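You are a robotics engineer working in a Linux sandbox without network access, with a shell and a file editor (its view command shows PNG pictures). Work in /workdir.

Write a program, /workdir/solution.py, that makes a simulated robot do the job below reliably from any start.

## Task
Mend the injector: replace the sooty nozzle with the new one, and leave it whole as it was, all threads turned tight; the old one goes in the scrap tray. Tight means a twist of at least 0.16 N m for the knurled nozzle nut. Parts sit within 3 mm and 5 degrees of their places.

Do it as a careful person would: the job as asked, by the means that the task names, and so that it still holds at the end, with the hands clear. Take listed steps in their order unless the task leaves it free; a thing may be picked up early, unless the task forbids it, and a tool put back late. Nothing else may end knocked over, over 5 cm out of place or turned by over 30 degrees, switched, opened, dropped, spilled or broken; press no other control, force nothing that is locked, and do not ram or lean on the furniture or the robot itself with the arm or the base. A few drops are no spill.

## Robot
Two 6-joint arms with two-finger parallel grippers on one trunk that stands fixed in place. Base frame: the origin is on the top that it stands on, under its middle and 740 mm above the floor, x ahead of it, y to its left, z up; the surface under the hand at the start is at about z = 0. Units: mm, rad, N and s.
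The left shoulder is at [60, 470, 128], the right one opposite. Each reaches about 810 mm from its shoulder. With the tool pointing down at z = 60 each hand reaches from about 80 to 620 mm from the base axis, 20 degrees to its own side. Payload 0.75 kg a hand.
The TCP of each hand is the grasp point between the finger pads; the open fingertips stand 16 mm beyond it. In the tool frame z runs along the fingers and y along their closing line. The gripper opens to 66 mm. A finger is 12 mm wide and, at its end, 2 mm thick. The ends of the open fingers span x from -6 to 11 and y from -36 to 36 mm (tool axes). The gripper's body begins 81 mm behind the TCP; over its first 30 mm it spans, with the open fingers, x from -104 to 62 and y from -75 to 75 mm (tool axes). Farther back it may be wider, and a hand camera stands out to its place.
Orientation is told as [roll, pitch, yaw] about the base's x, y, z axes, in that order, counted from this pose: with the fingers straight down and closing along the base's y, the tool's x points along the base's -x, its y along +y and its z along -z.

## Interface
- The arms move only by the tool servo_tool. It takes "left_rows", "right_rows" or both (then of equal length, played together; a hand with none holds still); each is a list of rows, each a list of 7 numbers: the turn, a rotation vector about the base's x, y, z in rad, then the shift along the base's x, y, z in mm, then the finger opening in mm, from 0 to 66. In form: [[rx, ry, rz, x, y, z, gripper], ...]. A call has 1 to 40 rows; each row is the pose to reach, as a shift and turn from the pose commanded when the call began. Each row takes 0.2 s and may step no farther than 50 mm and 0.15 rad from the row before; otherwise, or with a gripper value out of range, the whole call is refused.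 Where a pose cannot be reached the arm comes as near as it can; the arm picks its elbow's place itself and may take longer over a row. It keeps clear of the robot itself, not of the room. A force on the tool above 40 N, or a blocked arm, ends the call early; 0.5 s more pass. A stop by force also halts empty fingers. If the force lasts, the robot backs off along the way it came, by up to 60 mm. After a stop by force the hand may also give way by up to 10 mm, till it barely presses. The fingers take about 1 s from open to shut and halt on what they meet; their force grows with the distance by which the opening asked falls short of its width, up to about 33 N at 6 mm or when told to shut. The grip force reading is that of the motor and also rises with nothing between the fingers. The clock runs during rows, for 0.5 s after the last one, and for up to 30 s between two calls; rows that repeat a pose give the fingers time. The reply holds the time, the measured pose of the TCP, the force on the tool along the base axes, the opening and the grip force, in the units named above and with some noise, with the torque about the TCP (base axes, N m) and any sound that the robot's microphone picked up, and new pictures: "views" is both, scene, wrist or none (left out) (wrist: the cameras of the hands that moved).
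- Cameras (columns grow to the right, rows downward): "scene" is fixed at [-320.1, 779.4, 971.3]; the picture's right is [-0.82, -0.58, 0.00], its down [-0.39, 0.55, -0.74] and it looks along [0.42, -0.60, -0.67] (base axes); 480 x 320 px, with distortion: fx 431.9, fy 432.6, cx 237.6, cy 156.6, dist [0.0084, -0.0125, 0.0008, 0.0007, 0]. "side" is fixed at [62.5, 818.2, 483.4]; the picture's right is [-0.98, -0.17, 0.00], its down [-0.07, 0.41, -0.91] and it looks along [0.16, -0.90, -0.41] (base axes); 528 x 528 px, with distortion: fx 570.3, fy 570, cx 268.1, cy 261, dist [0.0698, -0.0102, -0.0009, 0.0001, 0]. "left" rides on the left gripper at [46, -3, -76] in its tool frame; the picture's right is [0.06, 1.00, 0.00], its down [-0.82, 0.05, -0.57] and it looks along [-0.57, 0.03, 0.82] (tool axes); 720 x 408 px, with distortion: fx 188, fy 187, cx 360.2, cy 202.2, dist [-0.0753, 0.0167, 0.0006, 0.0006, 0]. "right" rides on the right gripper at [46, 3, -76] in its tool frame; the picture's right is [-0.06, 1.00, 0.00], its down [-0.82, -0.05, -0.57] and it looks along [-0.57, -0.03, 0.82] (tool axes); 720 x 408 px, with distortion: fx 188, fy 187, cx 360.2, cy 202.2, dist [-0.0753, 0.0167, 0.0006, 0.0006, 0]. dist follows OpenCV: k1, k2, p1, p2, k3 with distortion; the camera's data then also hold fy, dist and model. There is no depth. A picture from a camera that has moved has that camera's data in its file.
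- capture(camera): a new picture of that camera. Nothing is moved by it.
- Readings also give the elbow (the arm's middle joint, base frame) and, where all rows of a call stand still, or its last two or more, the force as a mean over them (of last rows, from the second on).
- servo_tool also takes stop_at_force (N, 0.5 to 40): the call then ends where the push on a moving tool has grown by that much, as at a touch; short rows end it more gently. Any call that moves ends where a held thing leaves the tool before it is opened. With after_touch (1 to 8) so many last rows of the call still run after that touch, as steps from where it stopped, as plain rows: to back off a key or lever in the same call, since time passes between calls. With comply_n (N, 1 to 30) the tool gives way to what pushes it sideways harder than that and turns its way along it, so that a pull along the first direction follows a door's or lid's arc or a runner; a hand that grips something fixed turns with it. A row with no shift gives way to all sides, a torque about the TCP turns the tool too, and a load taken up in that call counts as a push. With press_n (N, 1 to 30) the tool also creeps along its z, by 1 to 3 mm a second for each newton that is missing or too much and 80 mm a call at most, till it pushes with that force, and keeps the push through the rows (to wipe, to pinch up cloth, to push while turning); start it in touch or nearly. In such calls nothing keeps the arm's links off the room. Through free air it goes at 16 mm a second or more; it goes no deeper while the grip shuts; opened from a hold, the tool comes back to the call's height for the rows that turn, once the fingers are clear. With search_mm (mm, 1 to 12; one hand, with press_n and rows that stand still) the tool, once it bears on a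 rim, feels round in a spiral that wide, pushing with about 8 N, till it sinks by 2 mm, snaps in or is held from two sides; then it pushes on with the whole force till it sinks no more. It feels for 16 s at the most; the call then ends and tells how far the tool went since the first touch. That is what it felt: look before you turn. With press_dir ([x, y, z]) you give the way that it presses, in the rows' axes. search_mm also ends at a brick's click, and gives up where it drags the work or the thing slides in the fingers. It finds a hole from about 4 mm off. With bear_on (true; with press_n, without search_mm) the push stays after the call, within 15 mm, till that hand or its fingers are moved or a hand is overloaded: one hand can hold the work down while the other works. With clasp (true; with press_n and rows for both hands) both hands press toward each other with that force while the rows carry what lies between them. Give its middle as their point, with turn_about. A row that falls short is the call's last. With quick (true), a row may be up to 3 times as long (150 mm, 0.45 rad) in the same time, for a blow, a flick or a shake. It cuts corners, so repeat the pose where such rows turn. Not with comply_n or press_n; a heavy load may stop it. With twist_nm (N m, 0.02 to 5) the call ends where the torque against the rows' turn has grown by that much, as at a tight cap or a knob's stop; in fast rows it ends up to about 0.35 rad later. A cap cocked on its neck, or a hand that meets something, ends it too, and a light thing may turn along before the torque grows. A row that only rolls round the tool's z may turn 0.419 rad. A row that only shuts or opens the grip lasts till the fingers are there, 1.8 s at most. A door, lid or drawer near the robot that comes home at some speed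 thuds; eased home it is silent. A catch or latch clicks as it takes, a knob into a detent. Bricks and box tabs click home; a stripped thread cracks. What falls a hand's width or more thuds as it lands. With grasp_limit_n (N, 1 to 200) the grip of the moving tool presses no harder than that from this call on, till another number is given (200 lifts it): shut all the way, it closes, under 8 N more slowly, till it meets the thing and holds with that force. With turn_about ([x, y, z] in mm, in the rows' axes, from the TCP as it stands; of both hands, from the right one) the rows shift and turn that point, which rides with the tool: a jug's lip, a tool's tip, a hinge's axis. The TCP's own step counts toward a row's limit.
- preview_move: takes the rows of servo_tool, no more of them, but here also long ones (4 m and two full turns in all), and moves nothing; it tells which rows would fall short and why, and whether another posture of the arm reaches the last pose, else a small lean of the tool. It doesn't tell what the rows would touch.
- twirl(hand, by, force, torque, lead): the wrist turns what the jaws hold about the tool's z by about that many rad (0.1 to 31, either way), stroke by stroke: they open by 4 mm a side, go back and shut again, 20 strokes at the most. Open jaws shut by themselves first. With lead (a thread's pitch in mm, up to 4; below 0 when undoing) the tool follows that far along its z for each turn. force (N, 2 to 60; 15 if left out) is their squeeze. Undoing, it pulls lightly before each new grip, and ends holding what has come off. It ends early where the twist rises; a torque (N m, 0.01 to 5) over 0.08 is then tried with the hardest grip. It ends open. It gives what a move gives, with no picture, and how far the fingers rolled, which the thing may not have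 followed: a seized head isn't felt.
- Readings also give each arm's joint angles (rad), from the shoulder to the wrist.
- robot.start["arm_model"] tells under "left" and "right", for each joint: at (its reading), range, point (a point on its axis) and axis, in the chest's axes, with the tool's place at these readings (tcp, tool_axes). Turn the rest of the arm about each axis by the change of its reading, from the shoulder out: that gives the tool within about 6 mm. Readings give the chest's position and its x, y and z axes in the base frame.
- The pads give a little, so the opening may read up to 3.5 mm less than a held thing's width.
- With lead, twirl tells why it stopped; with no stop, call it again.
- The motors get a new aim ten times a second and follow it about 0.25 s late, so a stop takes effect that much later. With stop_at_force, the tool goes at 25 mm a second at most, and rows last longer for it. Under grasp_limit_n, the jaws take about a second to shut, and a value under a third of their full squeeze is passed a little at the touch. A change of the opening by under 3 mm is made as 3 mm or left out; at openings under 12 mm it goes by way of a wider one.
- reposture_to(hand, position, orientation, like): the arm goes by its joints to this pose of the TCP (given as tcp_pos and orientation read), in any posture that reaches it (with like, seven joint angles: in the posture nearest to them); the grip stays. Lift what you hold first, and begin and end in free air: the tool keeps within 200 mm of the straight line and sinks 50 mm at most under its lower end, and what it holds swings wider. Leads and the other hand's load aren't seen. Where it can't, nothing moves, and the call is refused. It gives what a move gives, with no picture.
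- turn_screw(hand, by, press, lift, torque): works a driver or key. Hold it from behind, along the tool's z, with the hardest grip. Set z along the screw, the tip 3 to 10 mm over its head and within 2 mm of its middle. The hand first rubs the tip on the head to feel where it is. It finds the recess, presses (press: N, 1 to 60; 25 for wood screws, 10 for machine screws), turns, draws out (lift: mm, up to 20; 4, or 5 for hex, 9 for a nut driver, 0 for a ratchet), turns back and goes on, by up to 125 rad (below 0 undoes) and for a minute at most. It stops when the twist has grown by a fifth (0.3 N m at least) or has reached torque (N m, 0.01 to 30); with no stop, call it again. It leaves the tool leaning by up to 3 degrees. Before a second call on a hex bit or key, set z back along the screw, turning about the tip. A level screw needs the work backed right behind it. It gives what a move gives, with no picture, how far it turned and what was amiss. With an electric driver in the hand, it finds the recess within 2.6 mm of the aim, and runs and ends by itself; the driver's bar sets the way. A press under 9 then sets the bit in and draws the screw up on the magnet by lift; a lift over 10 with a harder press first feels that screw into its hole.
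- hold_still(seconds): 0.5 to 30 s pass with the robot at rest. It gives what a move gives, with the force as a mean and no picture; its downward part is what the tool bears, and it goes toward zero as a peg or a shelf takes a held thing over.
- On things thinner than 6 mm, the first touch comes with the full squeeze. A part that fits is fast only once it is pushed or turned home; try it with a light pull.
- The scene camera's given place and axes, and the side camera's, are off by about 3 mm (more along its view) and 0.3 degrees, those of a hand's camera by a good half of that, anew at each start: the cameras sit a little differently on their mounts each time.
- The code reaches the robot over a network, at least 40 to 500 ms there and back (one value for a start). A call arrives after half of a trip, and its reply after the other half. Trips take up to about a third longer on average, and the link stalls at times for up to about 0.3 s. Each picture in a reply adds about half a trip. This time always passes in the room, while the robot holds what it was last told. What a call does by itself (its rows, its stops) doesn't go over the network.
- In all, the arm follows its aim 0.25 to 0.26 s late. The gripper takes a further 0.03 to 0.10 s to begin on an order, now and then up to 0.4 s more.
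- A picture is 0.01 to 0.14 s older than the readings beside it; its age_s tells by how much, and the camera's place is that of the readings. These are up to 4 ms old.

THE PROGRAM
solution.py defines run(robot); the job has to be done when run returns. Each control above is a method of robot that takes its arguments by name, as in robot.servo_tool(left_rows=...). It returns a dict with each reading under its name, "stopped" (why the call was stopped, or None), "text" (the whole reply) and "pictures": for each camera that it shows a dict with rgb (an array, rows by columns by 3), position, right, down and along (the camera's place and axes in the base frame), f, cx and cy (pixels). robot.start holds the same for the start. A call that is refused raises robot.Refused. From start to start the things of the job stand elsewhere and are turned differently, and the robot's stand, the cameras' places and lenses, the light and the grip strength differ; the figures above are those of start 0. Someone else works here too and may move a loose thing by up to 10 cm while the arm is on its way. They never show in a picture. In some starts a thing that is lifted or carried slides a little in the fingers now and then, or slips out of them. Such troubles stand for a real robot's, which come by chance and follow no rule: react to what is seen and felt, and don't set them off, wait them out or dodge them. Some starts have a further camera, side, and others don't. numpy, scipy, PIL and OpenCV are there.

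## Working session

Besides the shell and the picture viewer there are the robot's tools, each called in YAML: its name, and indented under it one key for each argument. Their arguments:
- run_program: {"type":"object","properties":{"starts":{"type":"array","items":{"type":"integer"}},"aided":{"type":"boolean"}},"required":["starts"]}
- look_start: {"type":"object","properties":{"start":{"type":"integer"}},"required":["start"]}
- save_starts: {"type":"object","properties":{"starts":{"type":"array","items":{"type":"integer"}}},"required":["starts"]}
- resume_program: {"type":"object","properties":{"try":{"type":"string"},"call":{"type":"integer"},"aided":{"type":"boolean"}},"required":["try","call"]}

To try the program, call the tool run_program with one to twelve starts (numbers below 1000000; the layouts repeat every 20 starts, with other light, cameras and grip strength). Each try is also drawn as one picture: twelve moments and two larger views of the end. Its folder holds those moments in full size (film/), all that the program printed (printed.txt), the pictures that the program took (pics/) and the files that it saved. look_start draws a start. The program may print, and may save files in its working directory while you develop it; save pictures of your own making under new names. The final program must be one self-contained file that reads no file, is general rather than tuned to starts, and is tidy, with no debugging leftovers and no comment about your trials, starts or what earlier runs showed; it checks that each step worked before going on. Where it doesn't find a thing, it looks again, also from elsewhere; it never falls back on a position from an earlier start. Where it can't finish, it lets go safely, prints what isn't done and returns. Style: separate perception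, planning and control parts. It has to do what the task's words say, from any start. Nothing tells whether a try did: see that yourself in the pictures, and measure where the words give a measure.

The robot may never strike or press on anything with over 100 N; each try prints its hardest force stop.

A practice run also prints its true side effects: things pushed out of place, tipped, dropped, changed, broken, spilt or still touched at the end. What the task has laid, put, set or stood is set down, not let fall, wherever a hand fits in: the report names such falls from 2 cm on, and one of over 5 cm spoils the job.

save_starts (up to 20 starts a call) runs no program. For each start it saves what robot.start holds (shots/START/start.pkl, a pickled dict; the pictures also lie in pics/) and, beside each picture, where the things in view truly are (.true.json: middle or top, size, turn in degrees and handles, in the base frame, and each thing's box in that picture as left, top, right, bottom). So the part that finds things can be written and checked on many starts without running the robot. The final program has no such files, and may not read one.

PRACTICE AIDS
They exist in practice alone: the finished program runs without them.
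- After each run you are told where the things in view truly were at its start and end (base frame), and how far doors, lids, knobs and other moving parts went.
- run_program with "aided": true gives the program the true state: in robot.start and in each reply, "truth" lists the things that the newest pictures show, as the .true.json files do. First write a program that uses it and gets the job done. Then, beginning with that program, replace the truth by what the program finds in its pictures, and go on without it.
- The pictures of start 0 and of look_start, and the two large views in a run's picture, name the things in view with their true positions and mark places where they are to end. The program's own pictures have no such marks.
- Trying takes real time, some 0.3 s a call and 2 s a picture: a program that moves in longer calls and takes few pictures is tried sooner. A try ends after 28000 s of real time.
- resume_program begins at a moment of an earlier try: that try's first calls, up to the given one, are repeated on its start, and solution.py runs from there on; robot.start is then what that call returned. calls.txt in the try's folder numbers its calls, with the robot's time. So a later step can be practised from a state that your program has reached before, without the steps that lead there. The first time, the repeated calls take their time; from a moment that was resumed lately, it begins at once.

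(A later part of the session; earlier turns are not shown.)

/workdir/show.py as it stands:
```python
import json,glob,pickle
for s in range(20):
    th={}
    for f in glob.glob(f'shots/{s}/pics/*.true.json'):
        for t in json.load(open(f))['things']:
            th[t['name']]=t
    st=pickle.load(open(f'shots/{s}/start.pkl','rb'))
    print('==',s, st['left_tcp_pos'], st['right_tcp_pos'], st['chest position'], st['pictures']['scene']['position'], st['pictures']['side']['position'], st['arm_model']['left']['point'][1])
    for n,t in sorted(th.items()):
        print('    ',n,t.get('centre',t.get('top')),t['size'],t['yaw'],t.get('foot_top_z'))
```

```bash
cd /workdir && cat dev/bundle.py dev/cal3.py dev/cal4.py dev/cal5.py dev/e3.py; python3 show.py
```

```text
import numpy as np
from scipy.spatial import cKDTree
def dense(M):
    import copy
    M=copy.deepcopy(M)
    for s in M.shapes: s.spacing/=8
    return M
def bundle(ns,items,G,keys,iters=6,reach=2,prior=None,verbose=True):
    """items: list of dict(view, model=fn(G), pose, expected, cov)"""
    Trace=ns['Trace']; n=len(keys); G0=dict(G)
    for it in range(iters):
        H=np.eye(n)*0.3; b=0.3*np.array([G0[k]-G[k] for k in keys]); sup=[]; back=[]
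        for I in items:
            v=I['view']; M=I['model'](G)
            f=ns['refine'](v,M,I['expected'],I['cov'],I['pose'],(reach,2)); I['pose']=f.pose; I['fit']=f; sup.append(f.support)
            T=Trace(v,M,f.pose); off,st=T.edges(reach)
            w=T.outline.weights*np.clip(st/0.04-.25,0,1)/(1+(off/(reach/3))**2)**2/0.36
            eye=f.pose.local(v.pose.p)
            def offs(g):
                O=dense(I['model'](g)); O=ns['Outline'].join(s.outline(eye).styled(s.cue,1,i) for i,s in enumerate(O.shapes) if s.weight>0).placed(f.pose)
                _,j=cKDTree(np.c_[O.points,O.owners*100.,O.normals*2]).query(np.c_[T.outline.points,T.outline.owners*100.,T.outline.normals*2])
                return ((v.project(O.points[j])-T.pixels)*T.normals).sum(1)
            o0=offs(G); use=I.get('keys',keys)
            A=np.stack([np.clip((offs({**G,k:G[k]+0.3})-o0)/0.3,-4,4) if k in use else 0*o0 for k in keys],1)
            B=np.c_[T.across,np.ones(len(off))]
            S=np.zeros((7,7)); S[:6,:6]=np.linalg.inv(I['cov']); S[6,6]=1/0.15**2
            so=np.r_[I['expected'].motion_to(f.pose),0]
            Hbb=B.T@(B*w[:,None])+S; Hab=A.T@(B*w[:,None]); gb=B.T@(w*off)-S@so
            H+=A.T@(A*w[:,None])-Hab@np.linalg.solve(Hbb,Hab.T); b+=A.T@(w*off)-Hab@np.linalg.solve(Hbb,gb)
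            back.append((Hbb,Hab,gb))
        x=np.linalg.solve(H,b)
        for k,d in zip(keys,x): G[k]=round(float(G[k]+d),2)
        for I,(Hbb,Hab,gb) in zip(items,back): I['pose']=I['pose'].nudged(np.linalg.solve(Hbb,gb-Hab.T@x)[:6])
        if verbose and (it==iters-1 or it==0): print(round(np.mean(sup),3),{k:G[k] for k in keys})
    print('sd',dict(zip(keys,np.sqrt(np.diag(np.linalg.inv(H))).round(2).tolist())))
    return G
from cal2 import *
from bundle import bundle
from cal1 import finger_mask
G.update(px=41,py=56,pz=9,ox=31,oy=45.5,oz=14.5,zs=121,zn=73,kb=11.5,kz=41,ky=29,kx0=-22.6,p0=0)
def model(G):
    g=type('g',(),G)
    return Model(Box((-g.px,-g.py,g.p0),(g.px,g.py,g.pz),BLUE),Box((.5,-g.by,g.pz),(g.bx1,g.by,g.bz),BLUE,0),Box((g.kx0,-g.ky,g.kb),(g.kx1,g.ky,g.kz),DARK,0.5),
      *[Lathe([(g.pz,g.orw),(g.pz+1.3,g.orw),(g.oz,g.orh)],BRIGHT,1,3.5,centre=(sx*g.ox,sy*g.oy)) for sx in (-1,1) for sy in (-1,1)],
      Box((10,-7,48),(36,7,62),weight=0),Box((-29,-26,24),(-21,-14,36),weight=0),Box((-29,14,24),(-21,26,36),weight=0),
      Lathe([(40,g.rb),(70,g.rb)],DARK,0.3),Lathe([(g.zn,g.rn),(107,g.rn),(119,13),(121,11)],ANY,0.3),Lathe([(g.zs,g.rs),(132.5,g.rs),(133,g.rs-.5)],COPPER,1.5),
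      Lathe([(133,g.rt),(g.zt,g.rt),(g.zc,g.rc)],DARK,1.5,1.5))
if __name__=='__main__':
    L=pickle.load(open('runs/003_start0/log.pkl','rb'))
    V=[View(e['r']['pictures'][e['cam']]) for e in L if e['kind']=='snap' and e['tag']!='stair']
    for v in V: v.img=v.rgb
    fm=finger_mask(V); I=[]; o=Pose(None,(275,50,0))
    for v in V:
        v.free=(~fm).astype(np.uint8); A=np.eye(6); A[3:,:3]=-skew(o.p-v.pose.p); C=A@spread(0.04,6)@A.T
        I.append(dict(view=v,model=model,expected=o,cov=C,pose=search(v,model(G),o,C).pose))
    keys=[k for k in G if k not in('by','bz','bx1','p0')]
    bundle(globals(),I,G,keys,4,3)
    for i in I: i['pose']=search(i['view'],model(G),o,i['cov']).pose
    bundle(globals(),I,G,keys,6,2)
    for i in I:
        v=i['view'];f=i['fit'];m=v.pose.motion_to(o@f.pose.inverse()@v.pose)
        print(v.pose.p-o.p,m[3:],np.degrees(m[:3]),round(f.support,2))
    sheet([overlay(globals(),V[i],[(model(G),I[i]['pose'])]) for i in (1,3,5,8,10,13,15,22)],4)
from cal3 import *
from kin import Kin,J,rpy
G.update({'px': 41.51, 'py': 57.54, 'pz': 9.85, 'kx0': -23.5, 'kx1': 1.2, 'ky': 29.68, 'kz': 41.64, 'kb': 11.92, 'rb': 12.63, 'rs': 10.44, 'rt': 4.86, 'rn': 14.22, 'ox': 28.95, 'oy': 45.99, 'orw': 6.27, 'orh': 5.02, 'oz': 15.03, 'zt': 142.59, 'rc': 0.73, 'zc': 147.6, 'zs': 120.88, 'zn': 73.49})
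if __name__=='__main__':
    L=pickle.load(open('runs/003_start0/log.pkl','rb')); K=Kin(L[0]['r'],'left')
    S=[e for e in L if e['kind']=='snap']
    mount=Pose(turn(np.radians([-28.06,-26.52,83.69])),[46.6,-2.8,-75.25])
    T=[Pose(rpy(*e['last']['left_orientation']),e['last']['left_tcp_pos']) for e in S]
    V=[View(e['r']['pictures']['left'],t@mount) for e,t in zip(S,T)]
    for v in V: v.img=v.rgb
    fm=finger_mask(V); o=Pose(None,(275,50,0)); M=model(G); D=[]
    for v,t,e in zip(V,T,S):
        v.free=(~fm).astype(np.uint8); A=np.eye(6); A[3:,:3]=-skew(o.p-v.pose.p); C=A@spread(0.04,6)@A.T
        f=search(v,M,o,C); true=o@f.pose.inverse()@t; m=t.motion_to(true)
        q=np.array(e['last']['left_joint angles'])[J]; Jc=K.fk(q)[2]; Jc=np.vstack([Jc[3:],Jc[:3]])
        D.append((m,Jc,t,e['tag'],q))
    w=np.array([100,100,100,1,1,1.])
    def rowsA(Jc,t): return np.c_[Jc,np.vstack([np.zeros((3,3)),t.R]),np.vstack([t.R,np.zeros((3,3))])]
    A=np.vstack([rowsA(d[1],d[2])*w[:,None] for d in D]); b=np.concatenate([d[0]*w for d in D])
    pr=np.r_[np.ones(6)*1,np.ones(3)*0.1,np.ones(3)*20]
    x=np.linalg.lstsq(np.vstack([A,np.diag(pr)]),np.r_[b,np.zeros(12)],rcond=None)[0]
    print(np.degrees(x[:6]),x[6:9],np.degrees(x[9:]))
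    for m,Jc,t,tag,q in D:
        r=m-rowsA(Jc,t)@x
        print(tag[:1],t.p,m[3:],np.degrees(m[:3]),'res',r[3:],np.degrees(r[:3]))
from cal4 import *
from scipy.optimize import least_squares
NOM=dict(left=Pose(turn(np.radians([-28.08,-26.44,83.61])),[46.45,-2.79,-75.36]),right=Pose(turn(np.radians([-26.87,-28.52,90.21])),[46.48,2.76,-77.03]))
st=pickle.load(open('shots/8/start.pkl','rb')); v=View(st['pictures']['right'],NOM['right'])
for px,y in (((180,209),-55),((297,167),-34),((301,183),-34),((258,322),-34)):
    r=v.rays(np.array([px]))[0]; print(v.pose.p+r*(y-v.pose.p[1])/r[1])
M=model(G); OUT={}
for run,c in (('004_start6',(225,0,0)),('004_start13',(225,0,0)),('004_start15',(275,0,0))):
  L=pickle.load(open(f'runs/{run}/log.pkl','rb')); o=Pose(None,c)
  for h in ('left','right'):
    K=Kin(L[0]['r'],h); S=[e for e in L if e['kind']=='snap' and e['hand']==h and e['tag']=='yaw']
    T=[Pose(rpy(*e['last'][h+'_orientation']),e['last'][h+'_tcp_pos']) for e in S]
    V=[View(e['r']['pictures'][h],t@NOM[h]) for e,t in zip(S,T)]
    mx=np.max([v.image.max(2) for v in V],0); fm=cv2.dilate((mx<0.33).astype(np.uint8),np.ones((9,9)))
    C=[];Q=[];W=[];sup=[]
    for v,t,e in zip(V,T,S):
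        v.free=1-fm; A=np.eye(6); A[3:,:3]=-skew(o.p-v.pose.p)
        f=search(v,M,o,A@spread(0.05,8)@A.T); C.append(f.pose.inverse()@v.pose); W.append(np.linalg.cholesky(np.linalg.inv(f.covariance+spread(0.0005,0.1))).T); sup.append(f.support)
        Q.append(K.ik(t.p,t.R,np.array(e['last'][h+'_joint angles'])[J]))
    def res(x):
        m=NOM[h].nudged(x[6:12]); r=[]
        for c_,q,w in zip(C,Q,W):
            p,R,_=K.fk(q+x[:6]); r.append(w@o.motion_to(Pose(R,p)@m@c_.inverse()))
        return np.r_[np.concatenate(r),x[8]*1e3,x[11]]
    s=least_squares(res,np.zeros(12),x_scale=[.01]*9+[1]*3); x=s.x
    print(run,h,'sup',np.round(sup,2),'rms',np.sqrt(np.mean(s.fun**2)).round(2),'dq',np.degrees(x[:6]),'mount',np.degrees(x[6:9]),x[9:])
    OUT[run,h]=x
pickle.dump(OUT,open('dev/cal5.pkl','wb'))
def run(robot):
    LOG.append(dict(kind='start',r=robot.start))
    R=Arm(robot,'right'); L=Arm(robot,'left')
    c=np.array(truth(robot.start,'sooty nozzle')['centre'])
    R.goto([250,-330,320]); L.goto([250,330,320])
    for A,sg in ((L,1),(R,-1)):
        A.goto([200,sg*250,300],rpy(0,0.6,0),hold=1)
        for g in (66,45,28,20,9,0):
            A.shift([0,0,0],grip=g,hold=5); A.snap(tag='gap')
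        A.goto([250,sg*150,260],rpy(0,0,0),grip=66)
        A.goto([c[0],c[1],215]); A.goto([c[0],c[1],185],step=10)
        for yaw in (0.5,0,-0.7,-1.4,-2.1,-2.8,-3.5,-4.0):
            A.goto(A.cp,rpy(0,0,sg*yaw),hold=1,astep=0.14); A.snap(tag='yaw')
        A.goto(A.cp,rpy(0,0,-sg*2),astep=0.14);A.goto(A.cp,rpy(0,0,0),astep=0.14)
        A.goto([c[0],c[1],215]); A.goto([250,sg*330,320])
    dump()
== 0 [316.0, 274.8, 299.7] [282.1, -67.9, 297.6] [-0.1, 0.0, 128.0] [-320.1  779.4  971.3] [ 62.5 818.2 483.4] [60.0, 470.0, 0.0]
     copper sealing sleeve [275.0, 50.0, 127.0] [21.0, 21.0, 12.0] -90.0 [121.0, 133.0]
     drive gear [370.0, 614.0, 29.0] [35.0, 35.0, 42.0] -90.0 [8.0, 50.0]
     knurled nozzle nut [275.0, 50.0, 97.0] [29.0, 29.0, 48.0] -90.0 [73.0, 121.0]
     leaflet [566.0, -75.0, 133.0] [420.0, 193.0, 265.0] -100.0 [0.0, 265.0]
     new nozzle [330.0, -35.0, 27.0] [19.0, 19.0, 54.0] -24.0 [0.0, 54.0]
     pump vane [290.0, 593.0, 16.0] [12.0, 5.0, 19.0] -90.0 [6.0, 25.0]
     scrap [203.0, 234.0, 4.0] [124.0, 94.0] -89.0 None
     scrap tray [203.0, 234.0, 13.0] [130.0, 100.0, 25.0] -89.0 [0.0, 25.0]
     sooty nozzle [275.0, 50.0, 121.0] [19.0, 19.0, 54.0] -90.0 [94.0, 148.0]
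== 1 [352.9, 328.6, 299.2] [284.6, -57.9, 297.7] [-0.1, 0.0, 128.0] [-220.6  509.1  828. ] [648.3 752.  508.6] [60.0, 470.0, 0.0]
     brass thumb nut [220.0, 620.0, 8.0] [26.0, 26.0, 15.0] -90.0 [0.0, 15.0]
     copper sealing sleeve [275.0, 50.0, 127.0] [21.0, 21.0, 12.0] -90.0 [121.0, 133.0]
     drive gear [370.0, 614.0, 29.0] [35.0, 35.0, 42.0] -90.0 [8.0, 50.0]
     knurled nozzle nut [275.0, 50.0, 97.0] [29.0, 29.0, 48.0] -90.0 [73.0, 121.0]
     leaflet [552.0, -55.0, 133.0] [420.0, 193.0, 265.0] -81.0 [0.0, 265.0]
     new nozzle [194.0, 6.0, 27.0] [19.0, 19.0, 54.0] -108.0 [0.0, 54.0]
     pump rotor [370.0, 686.0, 26.0] [42.0, 42.0, 39.0] -90.0 [6.0, 45.0]
     pump vane [290.0, 631.0, 16.0] [12.0, 5.0, 19.0] -90.0 [6.0, 25.0]
     scrap [250.0, 230.0, 4.0] [124.0, 94.0] -76.0 None
     scrap tray [250.0, 230.0, 13.0] [130.0, 100.0, 25.0] -76.0 [0.0, 25.0]
     shaft rack [370.0, 650.0, 13.0] [132.0, 52.0, 26.0] -90.0 [0.0, 26.0]
     sooty nozzle [275.0, 50.0, 121.0] [19.0, 19.0, 54.0] -90.0 [94.0, 148.0]
     vane rack [290.0, 650.0, 6.0] [144.0, 32.0, 12.0] -90.0 [0.0, 12.0]
== 2 [280.7, 72.7, 298.0] [284.1, -212.2, 299.7] [0.2, 0.2, 128.1] [-262.3  633.7 1063. ] [-229.   669.5  335.4] [60.0, 470.0, 0.0]
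     copper sealing sleeve [175.0, -50.0, 127.0] [21.0, 21.0, 12.0] -90.0 [121.0, 133.0]
     knurled nozzle nut [175.0, -50.0, 97.0] [29.0, 29.0, 48.0] -90.0 [73.0, 121.0]
     leaflet [484.0, -45.0, 133.0] [420.0, 193.0, 265.0] -94.0 [0.0, 265.0]
     new nozzle [318.0, -87.0, 27.0] [19.0, 19.0, 54.0] 16.0 [0.0, 54.0]
     scrap [202.0, 125.0, 4.0] [124.0, 94.0] -51.0 None
     scrap tray [202.0, 125.0, 13.0] [130.0, 100.0, 25.0] -51.0 [0.0, 25.0]
     sooty nozzle [175.0, -50.0, 121.0] [19.0, 19.0, 54.0] -90.0 [94.0, 148.0]
== 3 [283.8, 62.3, 297.8] [310.9, -169.8, 298.6] [0.1, 0.0, 128.0] [-300.8  211.8  877.8] [-675.5  698.1  646.7] [60.0, 470.0, 0.0]
     copper sealing sleeve [225.0, -50.0, 127.0] [21.0, 21.0, 12.0] -90.0 [121.0, 133.0]
     knurled nozzle nut [225.0, -50.0, 97.0] [29.0, 29.0, 48.0] -90.0 [73.0, 121.0]
     leaflet [467.0, -71.0, 133.0] [420.0, 193.0, 265.0] -70.0 [0.0, 265.0]
     new nozzle [132.0, -80.0, 27.0] [19.0, 19.0, 54.0] 127.0 [0.0, 54.0]
     scrap [164.0, 110.0, 4.0] [124.0, 94.0] -110.0 None
     scrap tray [164.0, 110.0, 13.0] [130.0, 100.0, 25.0] -110.0 [0.0, 25.0]
     sooty nozzle [225.0, -50.0, 121.0] [19.0, 19.0, 54.0] -90.0 [94.0, 148.0]
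== 4 [282.0, 71.0, 298.5] [301.3, -186.5, 299.2] [0.1, 0.2, 127.8] [-254.3  426.5  806.5] [-463.6  938.5  566.2] [60.0, 470.0, 0.0]
     copper sealing sleeve [225.0, -50.0, 127.0] [21.0, 21.0, 12.0] -90.0 [121.0, 133.0]
     knurled nozzle nut [225.0, -50.0, 97.0] [29.0, 29.0, 48.0] -90.0 [73.0, 121.0]
     leaflet [433.0, -92.0, 133.0] [420.0, 193.0, 265.0] -80.0 [0.0, 265.0]
     new nozzle [138.0, -193.0, 27.0] [19.0, 19.0, 54.0] -163.0 [0.0, 54.0]
     scrap [137.0, 132.0, 4.0] [124.0, 94.0] -125.0 None
     scrap tray [137.0, 132.0, 13.0] [130.0, 100.0, 25.0] -125.0 [0.0, 25.0]
     sooty nozzle [225.0, -50.0, 121.0] [19.0, 19.0, 54.0] -90.0 [94.0, 148.0]
== 5 [300.4, 470.6, 326.4] [310.7, -281.0, 327.8] [-0.0, 0.0, 128.0] [-304.   508.3  914.1] [-483.1  744.4  387.7] [60.0, 470.0, 0.0]
     brass thumb nut [170.0, 470.0, 8.0] [26.0, 26.0, 15.0] -90.0 [0.0, 15.0]
     copper sealing sleeve [225.0, -100.0, 127.0] [21.0, 21.0, 12.0] -90.0 [121.0, 133.0]
     drive gear [320.0, 464.0, 29.0] [35.0, 35.0, 42.0] -90.0 [8.0, 50.0]
     feed pump block [250.0, 700.0, 41.0] [164.0, 72.0, 82.0] -90.0 [0.0, 82.0]
     knurled nozzle nut [225.0, -100.0, 97.0] [29.0, 29.0, 48.0] -90.0 [73.0, 121.0]
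     leaflet [529.0, 700.0, 133.0] [420.0, 193.0, 265.0] -90.0 [0.0, 265.0]
     new nozzle [127.0, -104.0, 27.0] [19.0, 19.0, 54.0] 177.0 [0.0, 54.0]
     pump rotor [320.0, 536.0, 26.0] [42.0, 42.0, 39.0] -90.0 [6.0, 45.0]
     pump vane [240.0, 443.0, 16.0] [12.0, 5.0, 19.0] -90.0 [6.0, 25.0]
     scrap [157.0, 115.0, 4.0] [124.0, 94.0] -74.0 None
     shaft rack [320.0, 500.0, 13.0] [132.0, 52.0, 26.0] -90.0 [0.0, 26.0]
     sooty nozzle [225.0, -100.0, 121.0] [19.0, 19.0, 54.0] -90.0 [94.0, 148.0]
     vane rack [240.0, 500.0, 6.0] [144.0, 32.0, 12.0] -90.0 [0.0, 12.0]
== 6 [304.3, 181.9, 299.2] [276.7, -87.7, 297.7] [0.1, 0.1, 127.9] [-335.7  475.8  793.5] [-531.4 1015.3  433.4] [60.0, 470.0, 0.0]
     copper sealing sleeve [225.0, 0.0, 127.0] [21.0, 21.0, 12.0] -90.0 [121.0, 133.0]
     knurled nozzle nut [225.0, 0.0, 97.0] [29.0, 29.0, 48.0] -90.0 [73.0, 121.0]
     leaflet [552.0, -85.0, 133.0] [420.0, 193.0, 265.0] -75.0 [0.0, 265.0]
     new nozzle [342.0, -105.0, 27.0] [19.0, 19.0, 54.0] -79.0 [0.0, 54.0]
     scrap [111.0, 202.0, 4.0] [124.0, 94.0] -110.0 None
     scrap tray [111.0, 202.0, 13.0] [130.0, 100.0, 25.0] -110.0 [0.0, 25.0]
     sooty nozzle [225.0, 0.0, 121.0] [19.0, 19.0, 54.0] -90.0 [94.0, 148.0]
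== 7 [300.6, 469.7, 325.6] [297.0, -193.6, 299.4] [-0.1, -0.2, 128.1] [-147.2 -563.9  726.9] [-383.4 1653.8  574.6] [60.0, 470.0, 0.0]
     brass thumb nut [220.0, 470.0, 8.0] [26.0, 26.0, 15.0] -90.0 [0.0, 15.0]
     copper sealing sleeve [275.0, -100.0, 127.0] [21.0, 21.0, 12.0] -90.0 [121.0, 133.0]
     drive gear [370.0, 464.0, 29.0] [35.0, 35.0, 42.0] -90.0 [8.0, 50.0]
     feed pump block [300.0, 700.0, 41.0] [164.0, 72.0, 82.0] -90.0 [0.0, 82.0]
     knurled nozzle nut [275.0, -100.0, 97.0] [29.0, 29.0, 48.0] -90.0 [73.0, 121.0]
     leaflet [579.0, 700.0, 133.0] [420.0, 193.0, 265.0] -90.0 [0.0, 265.0]
     new nozzle [171.0, -62.0, 27.0] [19.0, 19.0, 54.0] 21.0 [0.0, 54.0]
     pump rotor [370.0, 536.0, 26.0] [42.0, 42.0, 39.0] -90.0 [6.0, 45.0]
     pump vane [290.0, 443.0, 16.0] [12.0, 5.0, 19.0] -90.0 [6.0, 25.0]
     scrap [276.0, 109.0, 4.0] [124.0, 94.0] -103.0 None
     scrap tray [276.0, 109.0, 13.0] [130.0, 100.0, 25.0] -103.0 [0.0, 25.0]
     shaft rack [370.0, 500.0, 13.0] [132.0, 52.0, 26.0] -90.0 [0.0, 26.0]
     sooty nozzle [275.0, -100.0, 121.0] [19.0, 19.0, 54.0] -90.0 [94.0, 148.0]
     vane rack [290.0, 500.0, 6.0] [144.0, 32.0, 12.0] -90.0 [0.0, 12.0]
== 8 [305.8, 285.9, 299.8] [300.5, -469.9, 326.0] [0.0, 0.0, 128.1] [-259.4  594.   689.6] [-465.4 1310.6  891.2] [60.0, 470.0, 0.0]
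     copper sealing sleeve [175.0, 50.0, 127.0] [21.0, 21.0, 12.0] -90.0 [121.0, 133.0]
     drive gear [270.0, 614.0, 29.0] [35.0, 35.0, 42.0] -90.0 [8.0, 50.0]
     knurled nozzle nut [175.0, 50.0, 97.0] [29.0, 29.0, 48.0] -90.0 [73.0, 121.0]
     leaflet [434.0, 13.0, 133.0] [420.0, 193.0, 265.0] -103.0 [0.0, 265.0]
     new nozzle [105.0, -75.0, 27.0] [19.0, 19.0, 54.0] -167.0 [0.0, 54.0]
     pump vane [190.0, 593.0, 16.0] [12.0, 5.0, 19.0] -90.0 [6.0, 25.0]
     scrap [41.0, 152.0, 4.0] [124.0, 94.0] -104.0 None
     scrap tray [41.0, 152.0, 13.0] [130.0, 100.0, 25.0] -104.0 [0.0, 25.0]
     sooty nozzle [175.0, 50.0, 121.0] [19.0, 19.0, 54.0] -90.0 [94.0, 148.0]
== 9 [261.0, 127.1, 298.4] [280.4, -75.4, 297.6] [0.0, -0.0, 128.0] [470.3 525.5 827.3] [-381.1  994.8  534.3] [60.0, 470.0, 0.0]
     copper sealing sleeve [275.0, 0.0, 127.0] [21.0, 21.0, 12.0] -90.0 [121.0, 133.0]
     knurled nozzle nut [275.0, 0.0, 97.0] [29.0, 29.0, 48.0] -90.0 [73.0, 121.0]
     leaflet [506.0, -38.0, 133.0] [420.0, 193.0, 265.0] -91.0 [0.0, 265.0]
     new nozzle [366.0, 3.0, 27.0] [19.0, 19.0, 54.0] 44.0 [0.0, 54.0]
     scrap [298.0, 221.0, 4.0] [124.0, 94.0] -62.0 None
     scrap tray [298.0, 221.0, 13.0] [130.0, 100.0, 25.0] -62.0 [0.0, 25.0]
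     sooty nozzle [275.0, 0.0, 121.0] [19.0, 19.0, 54.0] -90.0 [94.0, 148.0]
== 10 [396.8, 469.8, 294.2] [307.7, -176.4, 298.5] [0.1, -0.0, 128.1] [-202.6  488.   995.9] [-757.5  956.8  462.5] [60.0, 470.0, 0.0]
     brass thumb nut [220.0, 520.0, 8.0] [26.0, 26.0, 15.0] -90.0 [0.0, 15.0]
     copper sealing sleeve [275.0, -50.0, 127.0] [21.0, 21.0, 12.0] -90.0 [121.0, 133.0]
     drive gear [370.0, 514.0, 29.0] [35.0, 35.0, 42.0] -90.0 [8.0, 50.0]
     feed pump block [300.0, 750.0, 41.0] [164.0, 72.0, 82.0] -90.0 [0.0, 82.0]
     knurled nozzle nut [275.0, -50.0, 97.0] [29.0, 29.0, 48.0] -90.0 [73.0, 121.0]
     leaflet [578.0, 750.0, 133.0] [420.0, 193.0, 265.0] -90.0 [0.0, 265.0]
     new nozzle [214.0, -132.0, 27.0] [19.0, 19.0, 54.0] 156.0 [0.0, 54.0]
     pump rotor [370.0, 586.0, 26.0] [42.0, 42.0, 39.0] -90.0 [6.0, 45.0]
     pump vane [290.0, 531.0, 16.0] [12.0, 5.0, 19.0] -90.0 [6.0, 25.0]
     scrap [145.0, 88.0, 4.0] [124.0, 94.0] -123.0 None
     scrap tray [145.0, 88.0, 13.0] [130.0, 100.0, 25.0] -123.0 [0.0, 25.0]
     shaft rack [370.0, 550.0, 13.0] [132.0, 52.0, 26.0] -90.0 [0.0, 26.0]
     sooty nozzle [275.0, -50.0, 121.0] [19.0, 19.0, 54.0] -90.0 [94.0, 148.0]
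     vane rack [290.0, 550.0, 6.0] [144.0, 32.0, 12.0] -90.0 [0.0, 12.0]
== 11 [282.2, 70.2, 297.4] [305.7, -178.3, 325.5] [0.1, -0.1, 128.0] [-197.2  534.9  694.6] [-579.3 1257.2  709.3] [60.0, 470.0, 0.0]
     copper sealing sleeve [225.0, -50.0, 127.0] [21.0, 21.0, 12.0] -90.0 [121.0, 133.0]
     knurled nozzle nut [225.0, -50.0, 97.0] [29.0, 29.0, 48.0] -90.0 [73.0, 121.0]
     leaflet [524.0, -161.0, 133.0] [420.0, 193.0, 265.0] -81.0 [0.0, 265.0]
     new nozzle [176.0, -174.0, 27.0] [19.0, 19.0, 54.0] 115.0 [0.0, 54.0]
     scrap [253.0, 110.0, 4.0] [124.0, 94.0] -115.0 None
     scrap tray [253.0, 110.0, 13.0] [130.0, 100.0, 25.0] -115.0 [0.0, 25.0]
     sooty nozzle [225.0, -50.0, 121.0] [19.0, 19.0, 54.0] -90.0 [94.0, 148.0]
== 12 [300.2, 470.5, 326.0] [285.5, -210.6, 299.7] [0.1, -0.0, 128.0] [-355.8 -405.9  769.5] [ 628.8 1154.1  629.1] [60.0, 470.0, 0.0]
     brass thumb nut [170.0, 520.0, 8.0] [26.0, 26.0, 15.0] -90.0 [0.0, 15.0]
     copper sealing sleeve [225.0, -50.0, 127.0] [21.0, 21.0, 12.0] -90.0 [121.0, 133.0]
     drive gear [320.0, 514.0, 29.0] [35.0, 35.0, 42.0] -90.0 [8.0, 50.0]
     feed pump block [250.0, 750.0, 41.0] [164.0, 72.0, 82.0] -90.0 [0.0, 82.0]
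     knurled nozzle nut [225.0, -50.0, 97.0] [29.0, 29.0, 48.0] -90.0 [73.0, 121.0]
     leaflet [528.0, 750.0, 133.0] [420.0, 193.0, 265.0] -90.0 [0.0, 265.0]
     new nozzle [275.0, -280.0, 27.0] [19.0, 19.0, 54.0] -144.0 [0.0, 54.0]
     pump rotor [320.0, 586.0, 26.0] [42.0, 42.0, 39.0] -90.0 [6.0, 45.0]
     pump vane [240.0, 531.0, 16.0] [12.0, 5.0, 19.0] -90.0 [6.0, 25.0]
     scrap [155.0, 80.0, 4.0] [124.0, 94.0] -66.0 None
     scrap tray [155.0, 80.0, 13.0] [130.0, 100.0, 25.0] -66.0 [0.0, 25.0]
     shaft rack [320.0, 550.0, 13.0] [132.0, 52.0, 26.0] -90.0 [0.0, 26.0]
     sooty nozzle [225.0, -50.0, 121.0] [19.0, 19.0, 54.0] -90.0 [94.0, 148.0]
     vane rack [240.0, 550.0, 6.0] [144.0, 32.0, 12.0] -90.0 [0.0, 12.0]
== 13 [257.6, 133.4, 298.5] [274.8, -94.1, 298.3] [0.1, 0.1, 128.1] [ 54.6 550.  858.5] [-394.  -517.5  471.6] [60.0, 470.0, 0.0]
     copper sealing sleeve [225.0, 0.0, 127.0] [21.0, 21.0, 12.0] -90.0 [121.0, 133.0]
     knurled nozzle nut [225.0, 0.0, 97.0] [29.0, 29.0, 48.0] -90.0 [73.0, 121.0]
     leaflet [544.0, 17.0, 133.0] [420.0, 193.0, 265.0] -98.0 [0.0, 265.0]
     new nozzle [122.0, -178.0, 27.0] [19.0, 19.0, 54.0] 74.0 [0.0, 54.0]
     scrap [152.0, 194.0, 4.0] [124.0, 94.0] -89.0 None
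     scrap tray [152.0, 194.0, 13.0] [130.0, 100.0, 25.0] -89.0 [0.0, 25.0]
     sooty nozzle [225.0, 0.0, 121.0] [19.0, 19.0, 54.0] -90.0 [94.0, 148.0]
== 14 [293.4, 199.2, 299.1] [300.6, -469.8, 326.4] [0.1, 0.0, 127.9] [-234.3  737.8 1092.5] [-149.9  742.   442.5] [60.0, 470.0, 0.0]
     copper sealing sleeve [175.0, 50.0, 127.0] [21.0, 21.0, 12.0] -90.0 [121.0, 133.0]
     knurled nozzle nut [175.0, 50.0, 97.0] [29.0, 29.0, 48.0] -90.0 [73.0, 121.0]
     leaflet [465.0, 37.0, 133.0] [420.0, 193.0, 265.0] -107.0 [0.0, 265.0]
     new nozzle [171.0, -118.0, 27.0] [19.0, 19.0, 54.0] -123.0 [0.0, 54.0]
     scrap [147.0, 225.0, 4.0] [124.0, 94.0] -66.0 None
     scrap tray [147.0, 225.0, 13.0] [130.0, 100.0, 25.0] -66.0 [0.0, 25.0]
     sooty nozzle [175.0, 50.0, 121.0] [19.0, 19.0, 54.0] -90.0 [94.0, 148.0]
== 15 [303.0, 183.7, 299.1] [283.3, -63.7, 297.8] [-0.0, 0.1, 128.0] [-284.2  348.4  775.9] [-557.2  822.2  526.8] [60.0, 470.0, 0.0]
     copper sealing sleeve [275.0, 0.0, 127.0] [21.0, 21.0, 12.0] -90.0 [121.0, 133.0]
     knurled nozzle nut [275.0, 0.0, 97.0] [29.0, 29.0, 48.0] -90.0 [73.0, 121.0]
     leaflet [540.0, -92.0, 133.0] [420.0, 193.0, 265.0] -74.0 [0.0, 265.0]
     new nozzle [353.0, 42.0, 27.0] [19.0, 19.0, 54.0] 177.0 [0.0, 54.0]
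     scrap [244.0, 166.0, 4.0] [124.0, 94.0] -121.0 None
     scrap tray [244.0, 166.0, 13.0] [130.0, 100.0, 25.0] -121.0 [0.0, 25.0]
     sooty nozzle [275.0, 0.0, 121.0] [19.0, 19.0, 54.0] -90.0 [94.0, 148.0]
== 16 [280.5, 75.4, 298.3] [309.4, -172.3, 298.7] [-0.0, 0.1, 128.0] [-355.1 -579.4 1073.5] [-379.7 1024.9  424.5] [60.0, 470.0, 0.0]
     copper sealing sleeve [275.0, -50.0, 127.0] [21.0, 21.0, 12.0] -90.0 [121.0, 133.0]
     knurled nozzle nut [275.0, -50.0, 97.0] [29.0, 29.0, 48.0] -90.0 [73.0, 121.0]
     leaflet [530.0, 52.0, 133.0] [420.0, 193.0, 265.0] -95.0 [0.0, 265.0]
     new nozzle [359.0, -47.0, 27.0] [19.0, 19.0, 54.0] -107.0 [0.0, 54.0]
     scrap [172.0, 56.0, 4.0] [124.0, 94.0] -59.0 None
     scrap tray [172.0, 56.0, 13.0] [130.0, 100.0, 25.0] -59.0 [0.0, 25.0]
     sooty nozzle [275.0, -50.0, 121.0] [19.0, 19.0, 54.0] -90.0 [94.0, 148.0]
== 17 [295.6, 296.9, 350.3] [300.5, -470.2, 325.8] [0.0, 0.0, 128.1] [-390.  -472.5  738.8] [255.4 811.9 541.7] [60.0, 470.0, 0.0]
     copper sealing sleeve [275.0, 50.0, 127.0] [21.0, 21.0, 12.0] -90.0 [121.0, 133.0]
     knurled nozzle nut [275.0, 50.0, 97.0] [29.0, 29.0, 48.0] -90.0 [73.0, 121.0]
     new nozzle [218.0, 105.0, 27.0] [19.0, 19.0, 54.0] 82.0 [0.0, 54.0]
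     pump vane [290.0, 593.0, 16.0] [12.0, 5.0, 19.0] -90.0 [6.0, 25.0]
     scrap [268.0, 283.0, 4.0] [124.0, 94.0] -60.0 None
     scrap tray [268.0, 283.0, 13.0] [130.0, 100.0, 25.0] -60.0 [0.0, 25.0]
     sooty nozzle [275.0, 50.0, 121.0] [19.0, 19.0, 54.0] -90.0 [94.0, 148.0]
== 18 [287.3, 207.9, 299.5] [300.5, -470.1, 326.2] [0.0, 0.1, 128.0] [-309.3 -459.2  984.6] [-105.6 1148.5  487.8] [60.0, 470.0, 0.0]
     copper sealing sleeve [225.0, 50.0, 127.0] [21.0, 21.0, 12.0] -90.0 [121.0, 133.0]
     knurled nozzle nut [225.0, 50.0, 97.0] [29.0, 29.0, 48.0] -90.0 [73.0, 121.0]
     leaflet [472.0, 98.0, 133.0] [420.0, 193.0, 265.0] -106.0 [0.0, 265.0]
     new nozzle [118.0, -174.0, 27.0] [19.0, 19.0, 54.0] 63.0 [0.0, 54.0]
     scrap [90.0, 183.0, 4.0] [124.0, 94.0] -60.0 None
     scrap tray [90.0, 183.0, 13.0] [130.0, 100.0, 25.0] -60.0 [0.0, 25.0]
     sooty nozzle [225.0, 50.0, 121.0] [19.0, 19.0, 54.0] -90.0 [94.0, 148.0]
== 19 [289.9, 204.2, 299.6] [300.7, -470.3, 325.8] [-0.1, 0.0, 127.9] [-333.7  305.8  831. ] [-731.   676.2  560.3] [60.0, 470.0, 0.0]
     copper sealing sleeve [275.0, 50.0, 127.0] [21.0, 21.0, 12.0] -90.0 [121.0, 133.0]
     knurled nozzle nut [275.0, 50.0, 97.0] [29.0, 29.0, 48.0] -90.0 [73.0, 121.0]
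     leaflet [487.0, 156.0, 133.0] [420.0, 193.0, 265.0] -81.0 [0.0, 265.0]
     new nozzle [235.0, -151.0, 27.0] [19.0, 19.0, 54.0] -88.0 [0.0, 54.0]
     scrap [275.0, 238.0, 4.0] [124.0, 94.0] -79.0 None
     scrap tray [275.0, 238.0, 13.0] [130.0, 100.0, 25.0] -79.0 [0.0, 25.0]
     sooty nozzle [275.0, 50.0, 121.0] [19.0, 19.0, 54.0] -90.0 [94.0, 148.0]
```

```bash
cd /workdir && ls runs/002_start0/pics | grep png | tr '\n' ' '; ls v; cat runs/002_start0/printed.txt | head -40; cat dev/cal1.py dev/cal2.py
```

```text
000_left.png 000_right.png 000_scene.png 000_side.png 004_right.png 008_right.png 011_right.png 017_right.png 020_right.png 024_right.png 027_right.png 031_right.png 034_right.png 043_right.png a.png
all_scene.png
all_side.png
b.png
[{'name': 'new nozzle', 'centre': [330.0, -35.0, 27.0], 'size': [19.0, 19.0, 54.0], 'yaw': -24.0, 'tilt': 0, 'foot_top_z': [0.0, 54.0]}, {'name': 'copper sealing sleeve', 'centre': [275.0, 50.0, 127.0], 'size': [21.0, 21.0, 12.0], 'yaw': -90.0, 'tilt': 0, 'foot_top_z': [121.0, 133.0]}, {'name': 'knurled nozzle nut', 'centre': [275.0, 50.0, 97.0], 'size': [29.0, 29.0, 48.0], 'yaw': -90.0, 'tilt': 0, 'foot_top_z': [73.0, 121.0]}, {'name': 'sooty nozzle', 'centre': [275.0, 50.0, 121.0], 'size': [19.0, 19.0, 54.0], 'yaw': -90.0, 'tilt': 0, 'foot_top_z': [94.0, 148.0]}, {'name': 'scrap', 'top': [203.0, 234.0, 4.0], 'size': [124.0, 94.0], 'yaw': -89.0}, {'name': 'scrap tray', 'centre': [203.0, 234.0, 13.0], 'size': [130.0, 100.0, 25.0], 'yaw': -89.0, 'tilt': 0, 'foot_top_z': [0.0, 25.0]}, {'name': 'leaflet', 'centre': [566.0, -75.0, 133.0], 'size': [420.0, 193.0, 265.0], 'yaw': -100.0, 'tilt': 0, 'foot_top_z': [0.0, 265.0]}, {'name': 'pump vane', 'centre': [290.0, 593.0, 16.0], 'size': [12.0, 5.0, 19.0], 'yaw': -90.0, 'tilt': 0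, 'foot_top_z': [6.0, 25.0]}, {'name': 'drive gear', 'centre': [370.0, 614.0, 29.0], 'size': [35.0, 35.0, 42.0], 'yaw': -90.0, 'tilt': 0, 'foot_top_z': [8.0, 50.0]}]
 right t 4.4 pos [401.  -90.6 245.7] ori [-0.01, -0.304, 0.005] F [12.1 14.8  5.8] T [-0.17  0.19 -0.03] gap 66.1 gf 0.0 stop None
taken
dict_keys(['stopped', 'text', 'taken', 'truth', 'pictures'])
 right t 7.0 pos [ 438.8 -131.4  172.4] ori [0.009, -0.302, -0.003] F [-2.8 -1.1 -5.3] T [ 0.11 -0.18  0.03] gap 66.1 gf 0.1 stop None
 right t 9.6 pos [456.3 -37.2 202.9] ori [0.023, -0.314, -0.01] F [-1.2 -1.7  0.6] T [-0.01  0.19  0.  ] gap 66.1 gf 0.2 stop None
 right t 11.6 pos [455.  -37.6 202.5] ori [0.015, -0.309, -0.002] F [-5.8 -7.6 -2.9] T [ 0.25 -0.17  0.07] gap 66.1 gf 0.1 stop None
 right t 13.3 pos [434.9 -30.4 205.3] ori [0.009, -0.279, -0.002] F [-4.4 -4.9 -1.7] T [ 0.09 -0.23  0.05] gap 66.1 gf 0.0 stop None
 right t 15.5 pos [381.2  -6.9 205.3] ori [0.014, -0.19, -0.004] F [-1.7 -4.2  0.9] T [ 0.18 -0.27  0.03] gap 66.1 gf 0.0 stop None
 right t 17.9 pos [315.7  24.3 185.9] ori [0.003, -0.082, -0.002] F [-1.3 -3.   1. ] T [ 0.22 -0.17  0.02] gap 66.1 gf 0.1 stop None
 right t 20.7 pos [224.9  50.8 172.7] ori [-0.002, 0.002, -0.002] F [ 3.5 10.5 -1.5] T [ 0.12 -0.01  0.05] gap 66.1 gf 0.0 stop None
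 right t 23.6 pos [224.2  48.4 134.3] ori [0.007, -0.508, 0.003] F [-0.4  0.6 -3. ] T [0.03 0.13 0.02] gap 66.1 gf 0.1 stop None
 right t 26.0 pos [235.1  49.6  98.8] ori [0.002, -0.805, 0.003] F [-0.4 -1.7  1.7] T [-0.05 -0.03 -0.06] gap 66.1 gf 0.0 stop None
 right t 29.4 pos [199.5  51.2 196. ] ori [-0.012, 0.01, 0.0] F [2.4 5.8 2.4] T [-0.32  0.   -0.08] gap 66.1 gf 0.0 stop None
 right t 31.7 pos [281.2 -36.1 199.5] ori [0.003, 0.007, 0.004] F [ 8.9 15.9  3.6] T [-0.11  0.17  0.  ] gap 66.1 gf 0.0 stop None
 right t 34.3 pos [298.2 -39.9  54.6] ori [-0.016, -0.504, 0.014] F [ -4.3 -11.7   1.1] T [-0.18  0.1  -0.14] gap 66.1 gf 0.1 stop None
 right t 37.0 pos [281.5 -31.2 199. ] ori [-0.002, 0.002, 0.002] F [3.1 7.3 3.8] T [ 0.04 -0.11 -0.02] gap 66.1 gf 0.0 stop None
import pickle,sys; sys.path.insert(0,'dev')
from vis0 import *
from scipy.optimize import least_squares
np.set_printoptions(precision=2,suppress=True,linewidth=200)
G=dict(px0=-40,px1=40,py=55,pz=8,bx0=1,bx1=24,by=28,bz=40,kx0=-22,kx1=-1,ky=28,kz=40,kb=10,rb=12,rs=10,rt=4.5,rn=14,zs=121)
def model(G,C):
    parts=[]
    solids=[('box',(G['px0'],-G['py'],0),(G['px1'],G['py'],G['pz'])),('box',(G['bx0'],-G['by'],G['pz']),(G['bx1'],G['by'],G['bz'])),('box',(G['kx0'],-G['ky'],G['kb']),(G['kx1'],G['ky'],G['kz'])),
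      ('cyl',38,73,G['rb']),('cyl',73,121,G['rn']),('cyl',121,133,G['rs']),('cyl',133,146,G['rt']),('box',(10,-7,48),(36,7,62)),('box',(-28,-26,22),(-21,-14,34)),('box',(-28,14,22),(-21,26,34))]
    parts.append((0,'plate',box_contour(solids[0][1],solids[0][2],C,1.0,16)))
    parts.append((1,'bjaw',box_contour(solids[1][1],solids[1][2],C,1.0,8)))
    parts.append((2,'kjaw',box_contour(solids[2][1],solids[2][2],C,1.0,12)))
    parts.append((3,'body',cyl_sides(41,68,G['rb'],C,6)))
    parts.append((4,'nut',cyl_sides(76,105,G['rn'],C,6)))
    parts.append((5,'sleeve',cyl_sides(122,132,G['rs'],C,4)))
    parts.append((5,'sleeve',cyl_rim(133,G['rs'],C,'far',12)))
    parts.append((5,'sleeveb',cyl_rim(G['zs'],G['rs'],C,'near',10)))
    parts.append((6,'stem',cyl_sides(135,143,G['rt'],C,4)))
    return parts,solids
def contour(G,C,vis=True):
    parts,solids=model(G,C)
    P,T,N,ok=[np.concatenate([p[2][i] for p in parts]) for i in range(4)]
    if not vis: return P
    idx=np.concatenate([[p[0]]*len(p[2][0]) for p in parts]); tag=np.concatenate([[p[1]]*len(p[2][0]) for p in parts])
    behind=np.full(len(P),-1); bt=np.full(len(P),1e9)
    for j,s in enumerate(solids):
        for m,far in ((1.5,False),(0,True)):
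            Q=C+(P-C)*(5 if far else 1)
            h,t=hit_box(C,Q,np.array(s[1])-m*np.array([1,1,0]),np.array(s[2])+m*np.array([1,1,0])) if s[0]=='box' else hit_cyl(C,Q,s[1],s[2],s[3]+m)
            h&=idx!=j
            if far:
                k=h&(t<bt); behind[k]=j; bt[k]=t[k]
            else: ok&=~(h&(t<0.995))
    ok&=~((tag=='bjaw')&(behind>=0))
    ok&=~((tag=='kjaw')&(behind>1))
    return P,T,N,ok,tag,behind
def finger_mask(views):
    m=np.max([v.img.max(2) for v in views],0)<105
    return cv2.dilate(cv2.morphologyEx(m.astype(np.uint8),cv2.MORPH_OPEN,np.ones((3,3))),np.ones((9,9)))>0
def measure(v,G,reach,only=None):
    P,T,N,ok,tag,behind=contour(G,v.p)
    u=v.project(P); t=unit(v.project(P+0.1*T)-u); n=np.c_[t[:,1],-t[:,0]]
    n*=np.sign(((v.project(P+0.1*N)-u)*n).sum(1))[:,None]
    ui=np.round(u).astype(int); ok&=(ui[:,0]>4)&(ui[:,0]<715)&(ui[:,1]>4)&(ui[:,1]<403)
    ok[ok]&=~v.fm[ui[ok,1],ui[ok,0]]
    if only: ok&=np.isin(tag,only)
    d=np.zeros(len(P)); g=np.zeros(len(P))
    k=ok&np.isin(tag,['plate','bjaw'])
    d[k],g[k]=edge_offsets(v.blue,u[k],n[k],reach,-1); g[k]/=0.05
    k=ok&~np.isin(tag,['plate','bjaw'])
    if k.any(): d[k],g[k]=edge_offsets(v.img,u[k],n[k],reach); g[k]/=10
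    ok&=g>1
    return dict(ok=ok,n=n[ok],tgt=(u+d[:,None]*n)[ok],P=P[ok],tag=tag[ok],d=d[ok])
def fit_pose(v,G,reaches,only=None,wp=0.03):
    for reach in reaches:
        m=measure(v,G,reach,only)
        for it in range(4):
            Q=(m['P']-v.p)@v.R; u=v.pix(Q); r=((u-m['tgt'])*m['n']).sum(1)
            g=np.stack([((v.pix(Q+e*0.01)-u)*m['n']).sum(1)/0.01 for e in np.eye(3)],1)@v.R.T
            Jc=np.c_[np.cross(g,m['P']-v.p),-g]
            w=1/(1+(r/max(0.3,reach/5))**2)
            W=np.diag([1.]*3+[wp*wp*10]*3)
            x=-np.linalg.solve(Jc.T@(Jc*w[:,None])+W,Jc.T@(r*w)+W@np.r_[0,0,0,v.p-v.p0])
            v.R=Rot.from_rotvec(x[:3]).as_matrix()@v.R; v.p=v.p+x[3:]
    m['score']=np.exp(-0.5*(r/0.5)**2).sum()
    return m
def multi(v,G):
    best=None; p0=v.p0.copy()
    for dx in (-8,0,8):
      for dy in (-8,0,8):
       for dz in (-4,4):
        v.R=v.R0.copy(); v.p=v.p0=p0+[dx,dy,dz]; coarse(v,G); fit_pose(v,G,(6,4),['plate'],1); m=fit_pose(v,G,(6,4,3,2,2),None,0.02)
        if best is None or m['score']>best[0]: best=(m['score'],v.R,v.p)
    v.p0=p0; v.R,v.p=best[1:]
def coarse(v,G):
    c=np.array([[G['px0'],-G['py'],8],[G['px1'],-G['py'],8],[G['px1'],G['py'],8],[G['px0'],G['py'],8]],float)
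    u=v.project(c); T=np.zeros(v.blue.shape,np.float32); cv2.fillPoly(T,[np.round(u).astype(np.int32)],1)
    x0,y0=np.maximum(u.min(0).astype(int),0); x1,y1=u.max(0).astype(int)
    B=np.pad(np.where(v.blue>0.05,1,np.where(v.blue<-0.1,-1,0)).astype(np.float32),40)
    r=cv2.matchTemplate(B[y0:y1+80,x0:x1+80],T[y0:y1,x0:x1],cv2.TM_CCORR)
    dy,dx=np.array(np.unravel_index(r.argmax(),r.shape))-40
    m=u.mean(0); a=unit(np.r_[(m-v.c)/v.f,1]); b=unit(np.r_[(m+[dx,dy]-v.c)/v.f,1])
    v.R=v.R@Rot.from_rotvec(np.cross(b,a)).as_matrix()
def overlay(v,G,z=4):
    P,T,N,ok,tag,_=contour(G,v.p); u=v.project(P[ok])
    x0,y0=np.maximum(u.min(0).astype(int)-8,0); x1,y1=u.max(0).astype(int)+8
    z=min(z,620/max(x1-x0,y1-y0)); 
    im=cv2.resize(v.rgb[y0:y1,x0:x1,::-1],None,fx=z,fy=z,interpolation=cv2.INTER_CUBIC)
    for q in (u-[x0,y0]+0.5)*z-0.5: cv2.circle(im,(int(round(q[0])),int(round(q[1]))),1,(0,255,0),-1)
    out=np.zeros((624,624,3),np.uint8); out[:im.shape[0],:im.shape[1]]=im[:624,:624]; return out[::-1,::-1]
if __name__=='__main__':
    L=pickle.load(open('runs/003_start0/log.pkl','rb'))
    V=[View(e['r']['pictures'][e['cam']]) for e in L if e['kind']=='snap' and e['tag']!='stair']
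    fm=finger_mask(V)
    for v in V:
        v.fm=fm; v.p=v.p-[275,50,0]; v.p0=v.p.copy(); multi(v,G)
    keys=list(G)
    for it in range(10):
        M=[measure(v,G,2) for v in V]
        def fv(i,x,g):
            v=V[i];m=M[i]; p=v.p+x[3:]
            return ((v.project(contour(g,p,False)[m['ok']],Rot.from_rotvec(x[:3]).as_matrix()@v.R,p)-m['tgt'])*m['n']).sum(1)
        n=len(keys); H=np.zeros((n+6*len(V),)*2); b=np.zeros(len(H)); rs=[]
        for i in range(len(V)):
            r=fv(i,np.zeros(6),G); Jc=np.zeros((len(r),len(H)))
            for j,k in enumerate(keys): Jc[:,j]=(fv(i,np.zeros(6),{**G,k:G[k]+0.01})-r)/0.01
            for j in range(6):
                x=np.zeros(6); x[j]=1e-4; Jc[:,n+6*i+j]=(fv(i,x,G)-r)/1e-4
            w=1/(1+(r/0.4)**2); H+=Jc.T@(Jc*w[:,None]); b+=Jc.T@(r*w); rs.append(r)
        x=-np.linalg.solve(H+1e-3*np.eye(len(H)),b)
        for j,k in enumerate(keys): G[k]=round(float(G[k]+x[j]),2)
        for i,v in enumerate(V):
            y=x[n+6*i:n+6*i+6]; v.R=Rot.from_rotvec(y[:3]).as_matrix()@v.R; v.p=v.p+y[3:]; fit_pose(v,G,(3,2,),None,0.003)
        if it%3==0: print(G,np.median(np.abs(np.concatenate(rs))))
    for v,r in zip(V,rs): print(v.p0,v.p-v.p0,np.degrees(Rot.from_matrix(v.R@v.R0.T).as_rotvec()),len(r),np.median(np.abs(r)).round(2))
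    pickle.dump((G,V),open('dev/cal1.pkl','wb'))
    ims=[overlay(V[i],G,6) for i in (1,3,5,10,15,22)]
    cv2.imwrite('v/a.png',np.vstack([np.hstack(ims[:3]),np.hstack(ims[3:])]))
import sys; sys.path.insert(0,'/workdir/dev')
from lib import *
load('00','10','20',ns=globals())
np.set_printoptions(precision=2,suppress=True,linewidth=200)
G=dict(px=40,py=55,pz=8,bx1=24,by=28,bz=40,kx0=-22,kx1=-.5,ky=28,kz=40,kb=11,rb=12,rs=10,rt=4.5,rn=13.8,ox=30,oy=45,orw=6.5,orh=5.3,oz=13.5,zt=144,rc=1.5,zc=147)
def model(G):
    g=type('g',(),G)
    return Model(Box((-g.px,-g.py,0),(g.px,g.py,g.pz),BLUE),Box((.5,-g.by,g.pz),(g.bx1,g.by,g.bz),BLUE,0),Box((g.kx0,-g.ky,g.kb),(g.kx1,g.ky,g.kz),DARK,0.5),
      *[Lathe([(g.pz,g.orw),(g.pz+1.3,g.orw),(g.pz+1.3,g.orh),(g.oz,g.orh)],BRIGHT,1,3.5,centre=(sx*g.ox,sy*g.oy)) for sx in (-1,1) for sy in (-1,1)],
      Box((10,-7,48),(36,7,62),weight=0),Box((-29,-26,24),(-21,-14,36),weight=0),Box((-29,14,24),(-21,26,36),weight=0),
      Lathe([(40,g.rb),(70,g.rb)],DARK,0.3),Lathe([(73,g.rn),(107,g.rn),(107,13),(119,13),(121,11)],ANY,0.3),Lathe([(121,g.rs),(133,g.rs)],COPPER,1.5),
      Lathe([(133,g.rt),(g.zt,g.rt),(g.zc,g.rc)],DARK,1.5,1.5))
if __name__=='__main__':
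    import time
    L=pickle.load(open('runs/003_start0/log.pkl','rb'))
    V=[View(e['r']['pictures'][e['cam']]) for e in L if e['kind']=='snap' and e['tag']!='stair']
    from cal1 import finger_mask
    for v in V: v.img=v.rgb
    fm=finger_mask(V); M=model(G); F=[]
    for v in V:
        v.free=(~fm).astype(np.uint8); o=Pose(None,(275,50,0))
        A=np.eye(6); A[3:,:3]=-skew(o.p-v.pose.p)
        t=time.time(); f=search(v,M,o,A@spread(0.04,6)@A.T); F.append(f)
        c=o@f.pose.inverse()@v.pose; m=v.pose.motion_to(c)
        print(v.pose.p-o.p,m[3:],np.degrees(m[:3]),round(f.support,2),f.count,round(time.time()-t,2))
    pickle.dump([(f.pose.R,f.pose.p) for f in F],open('dev/cal2.pkl','wb'))
    sheet([overlay(globals(),V[i],[(M,F[i].pose)]) for i in (1,3,5,8,10,13,15,22)],4)
```

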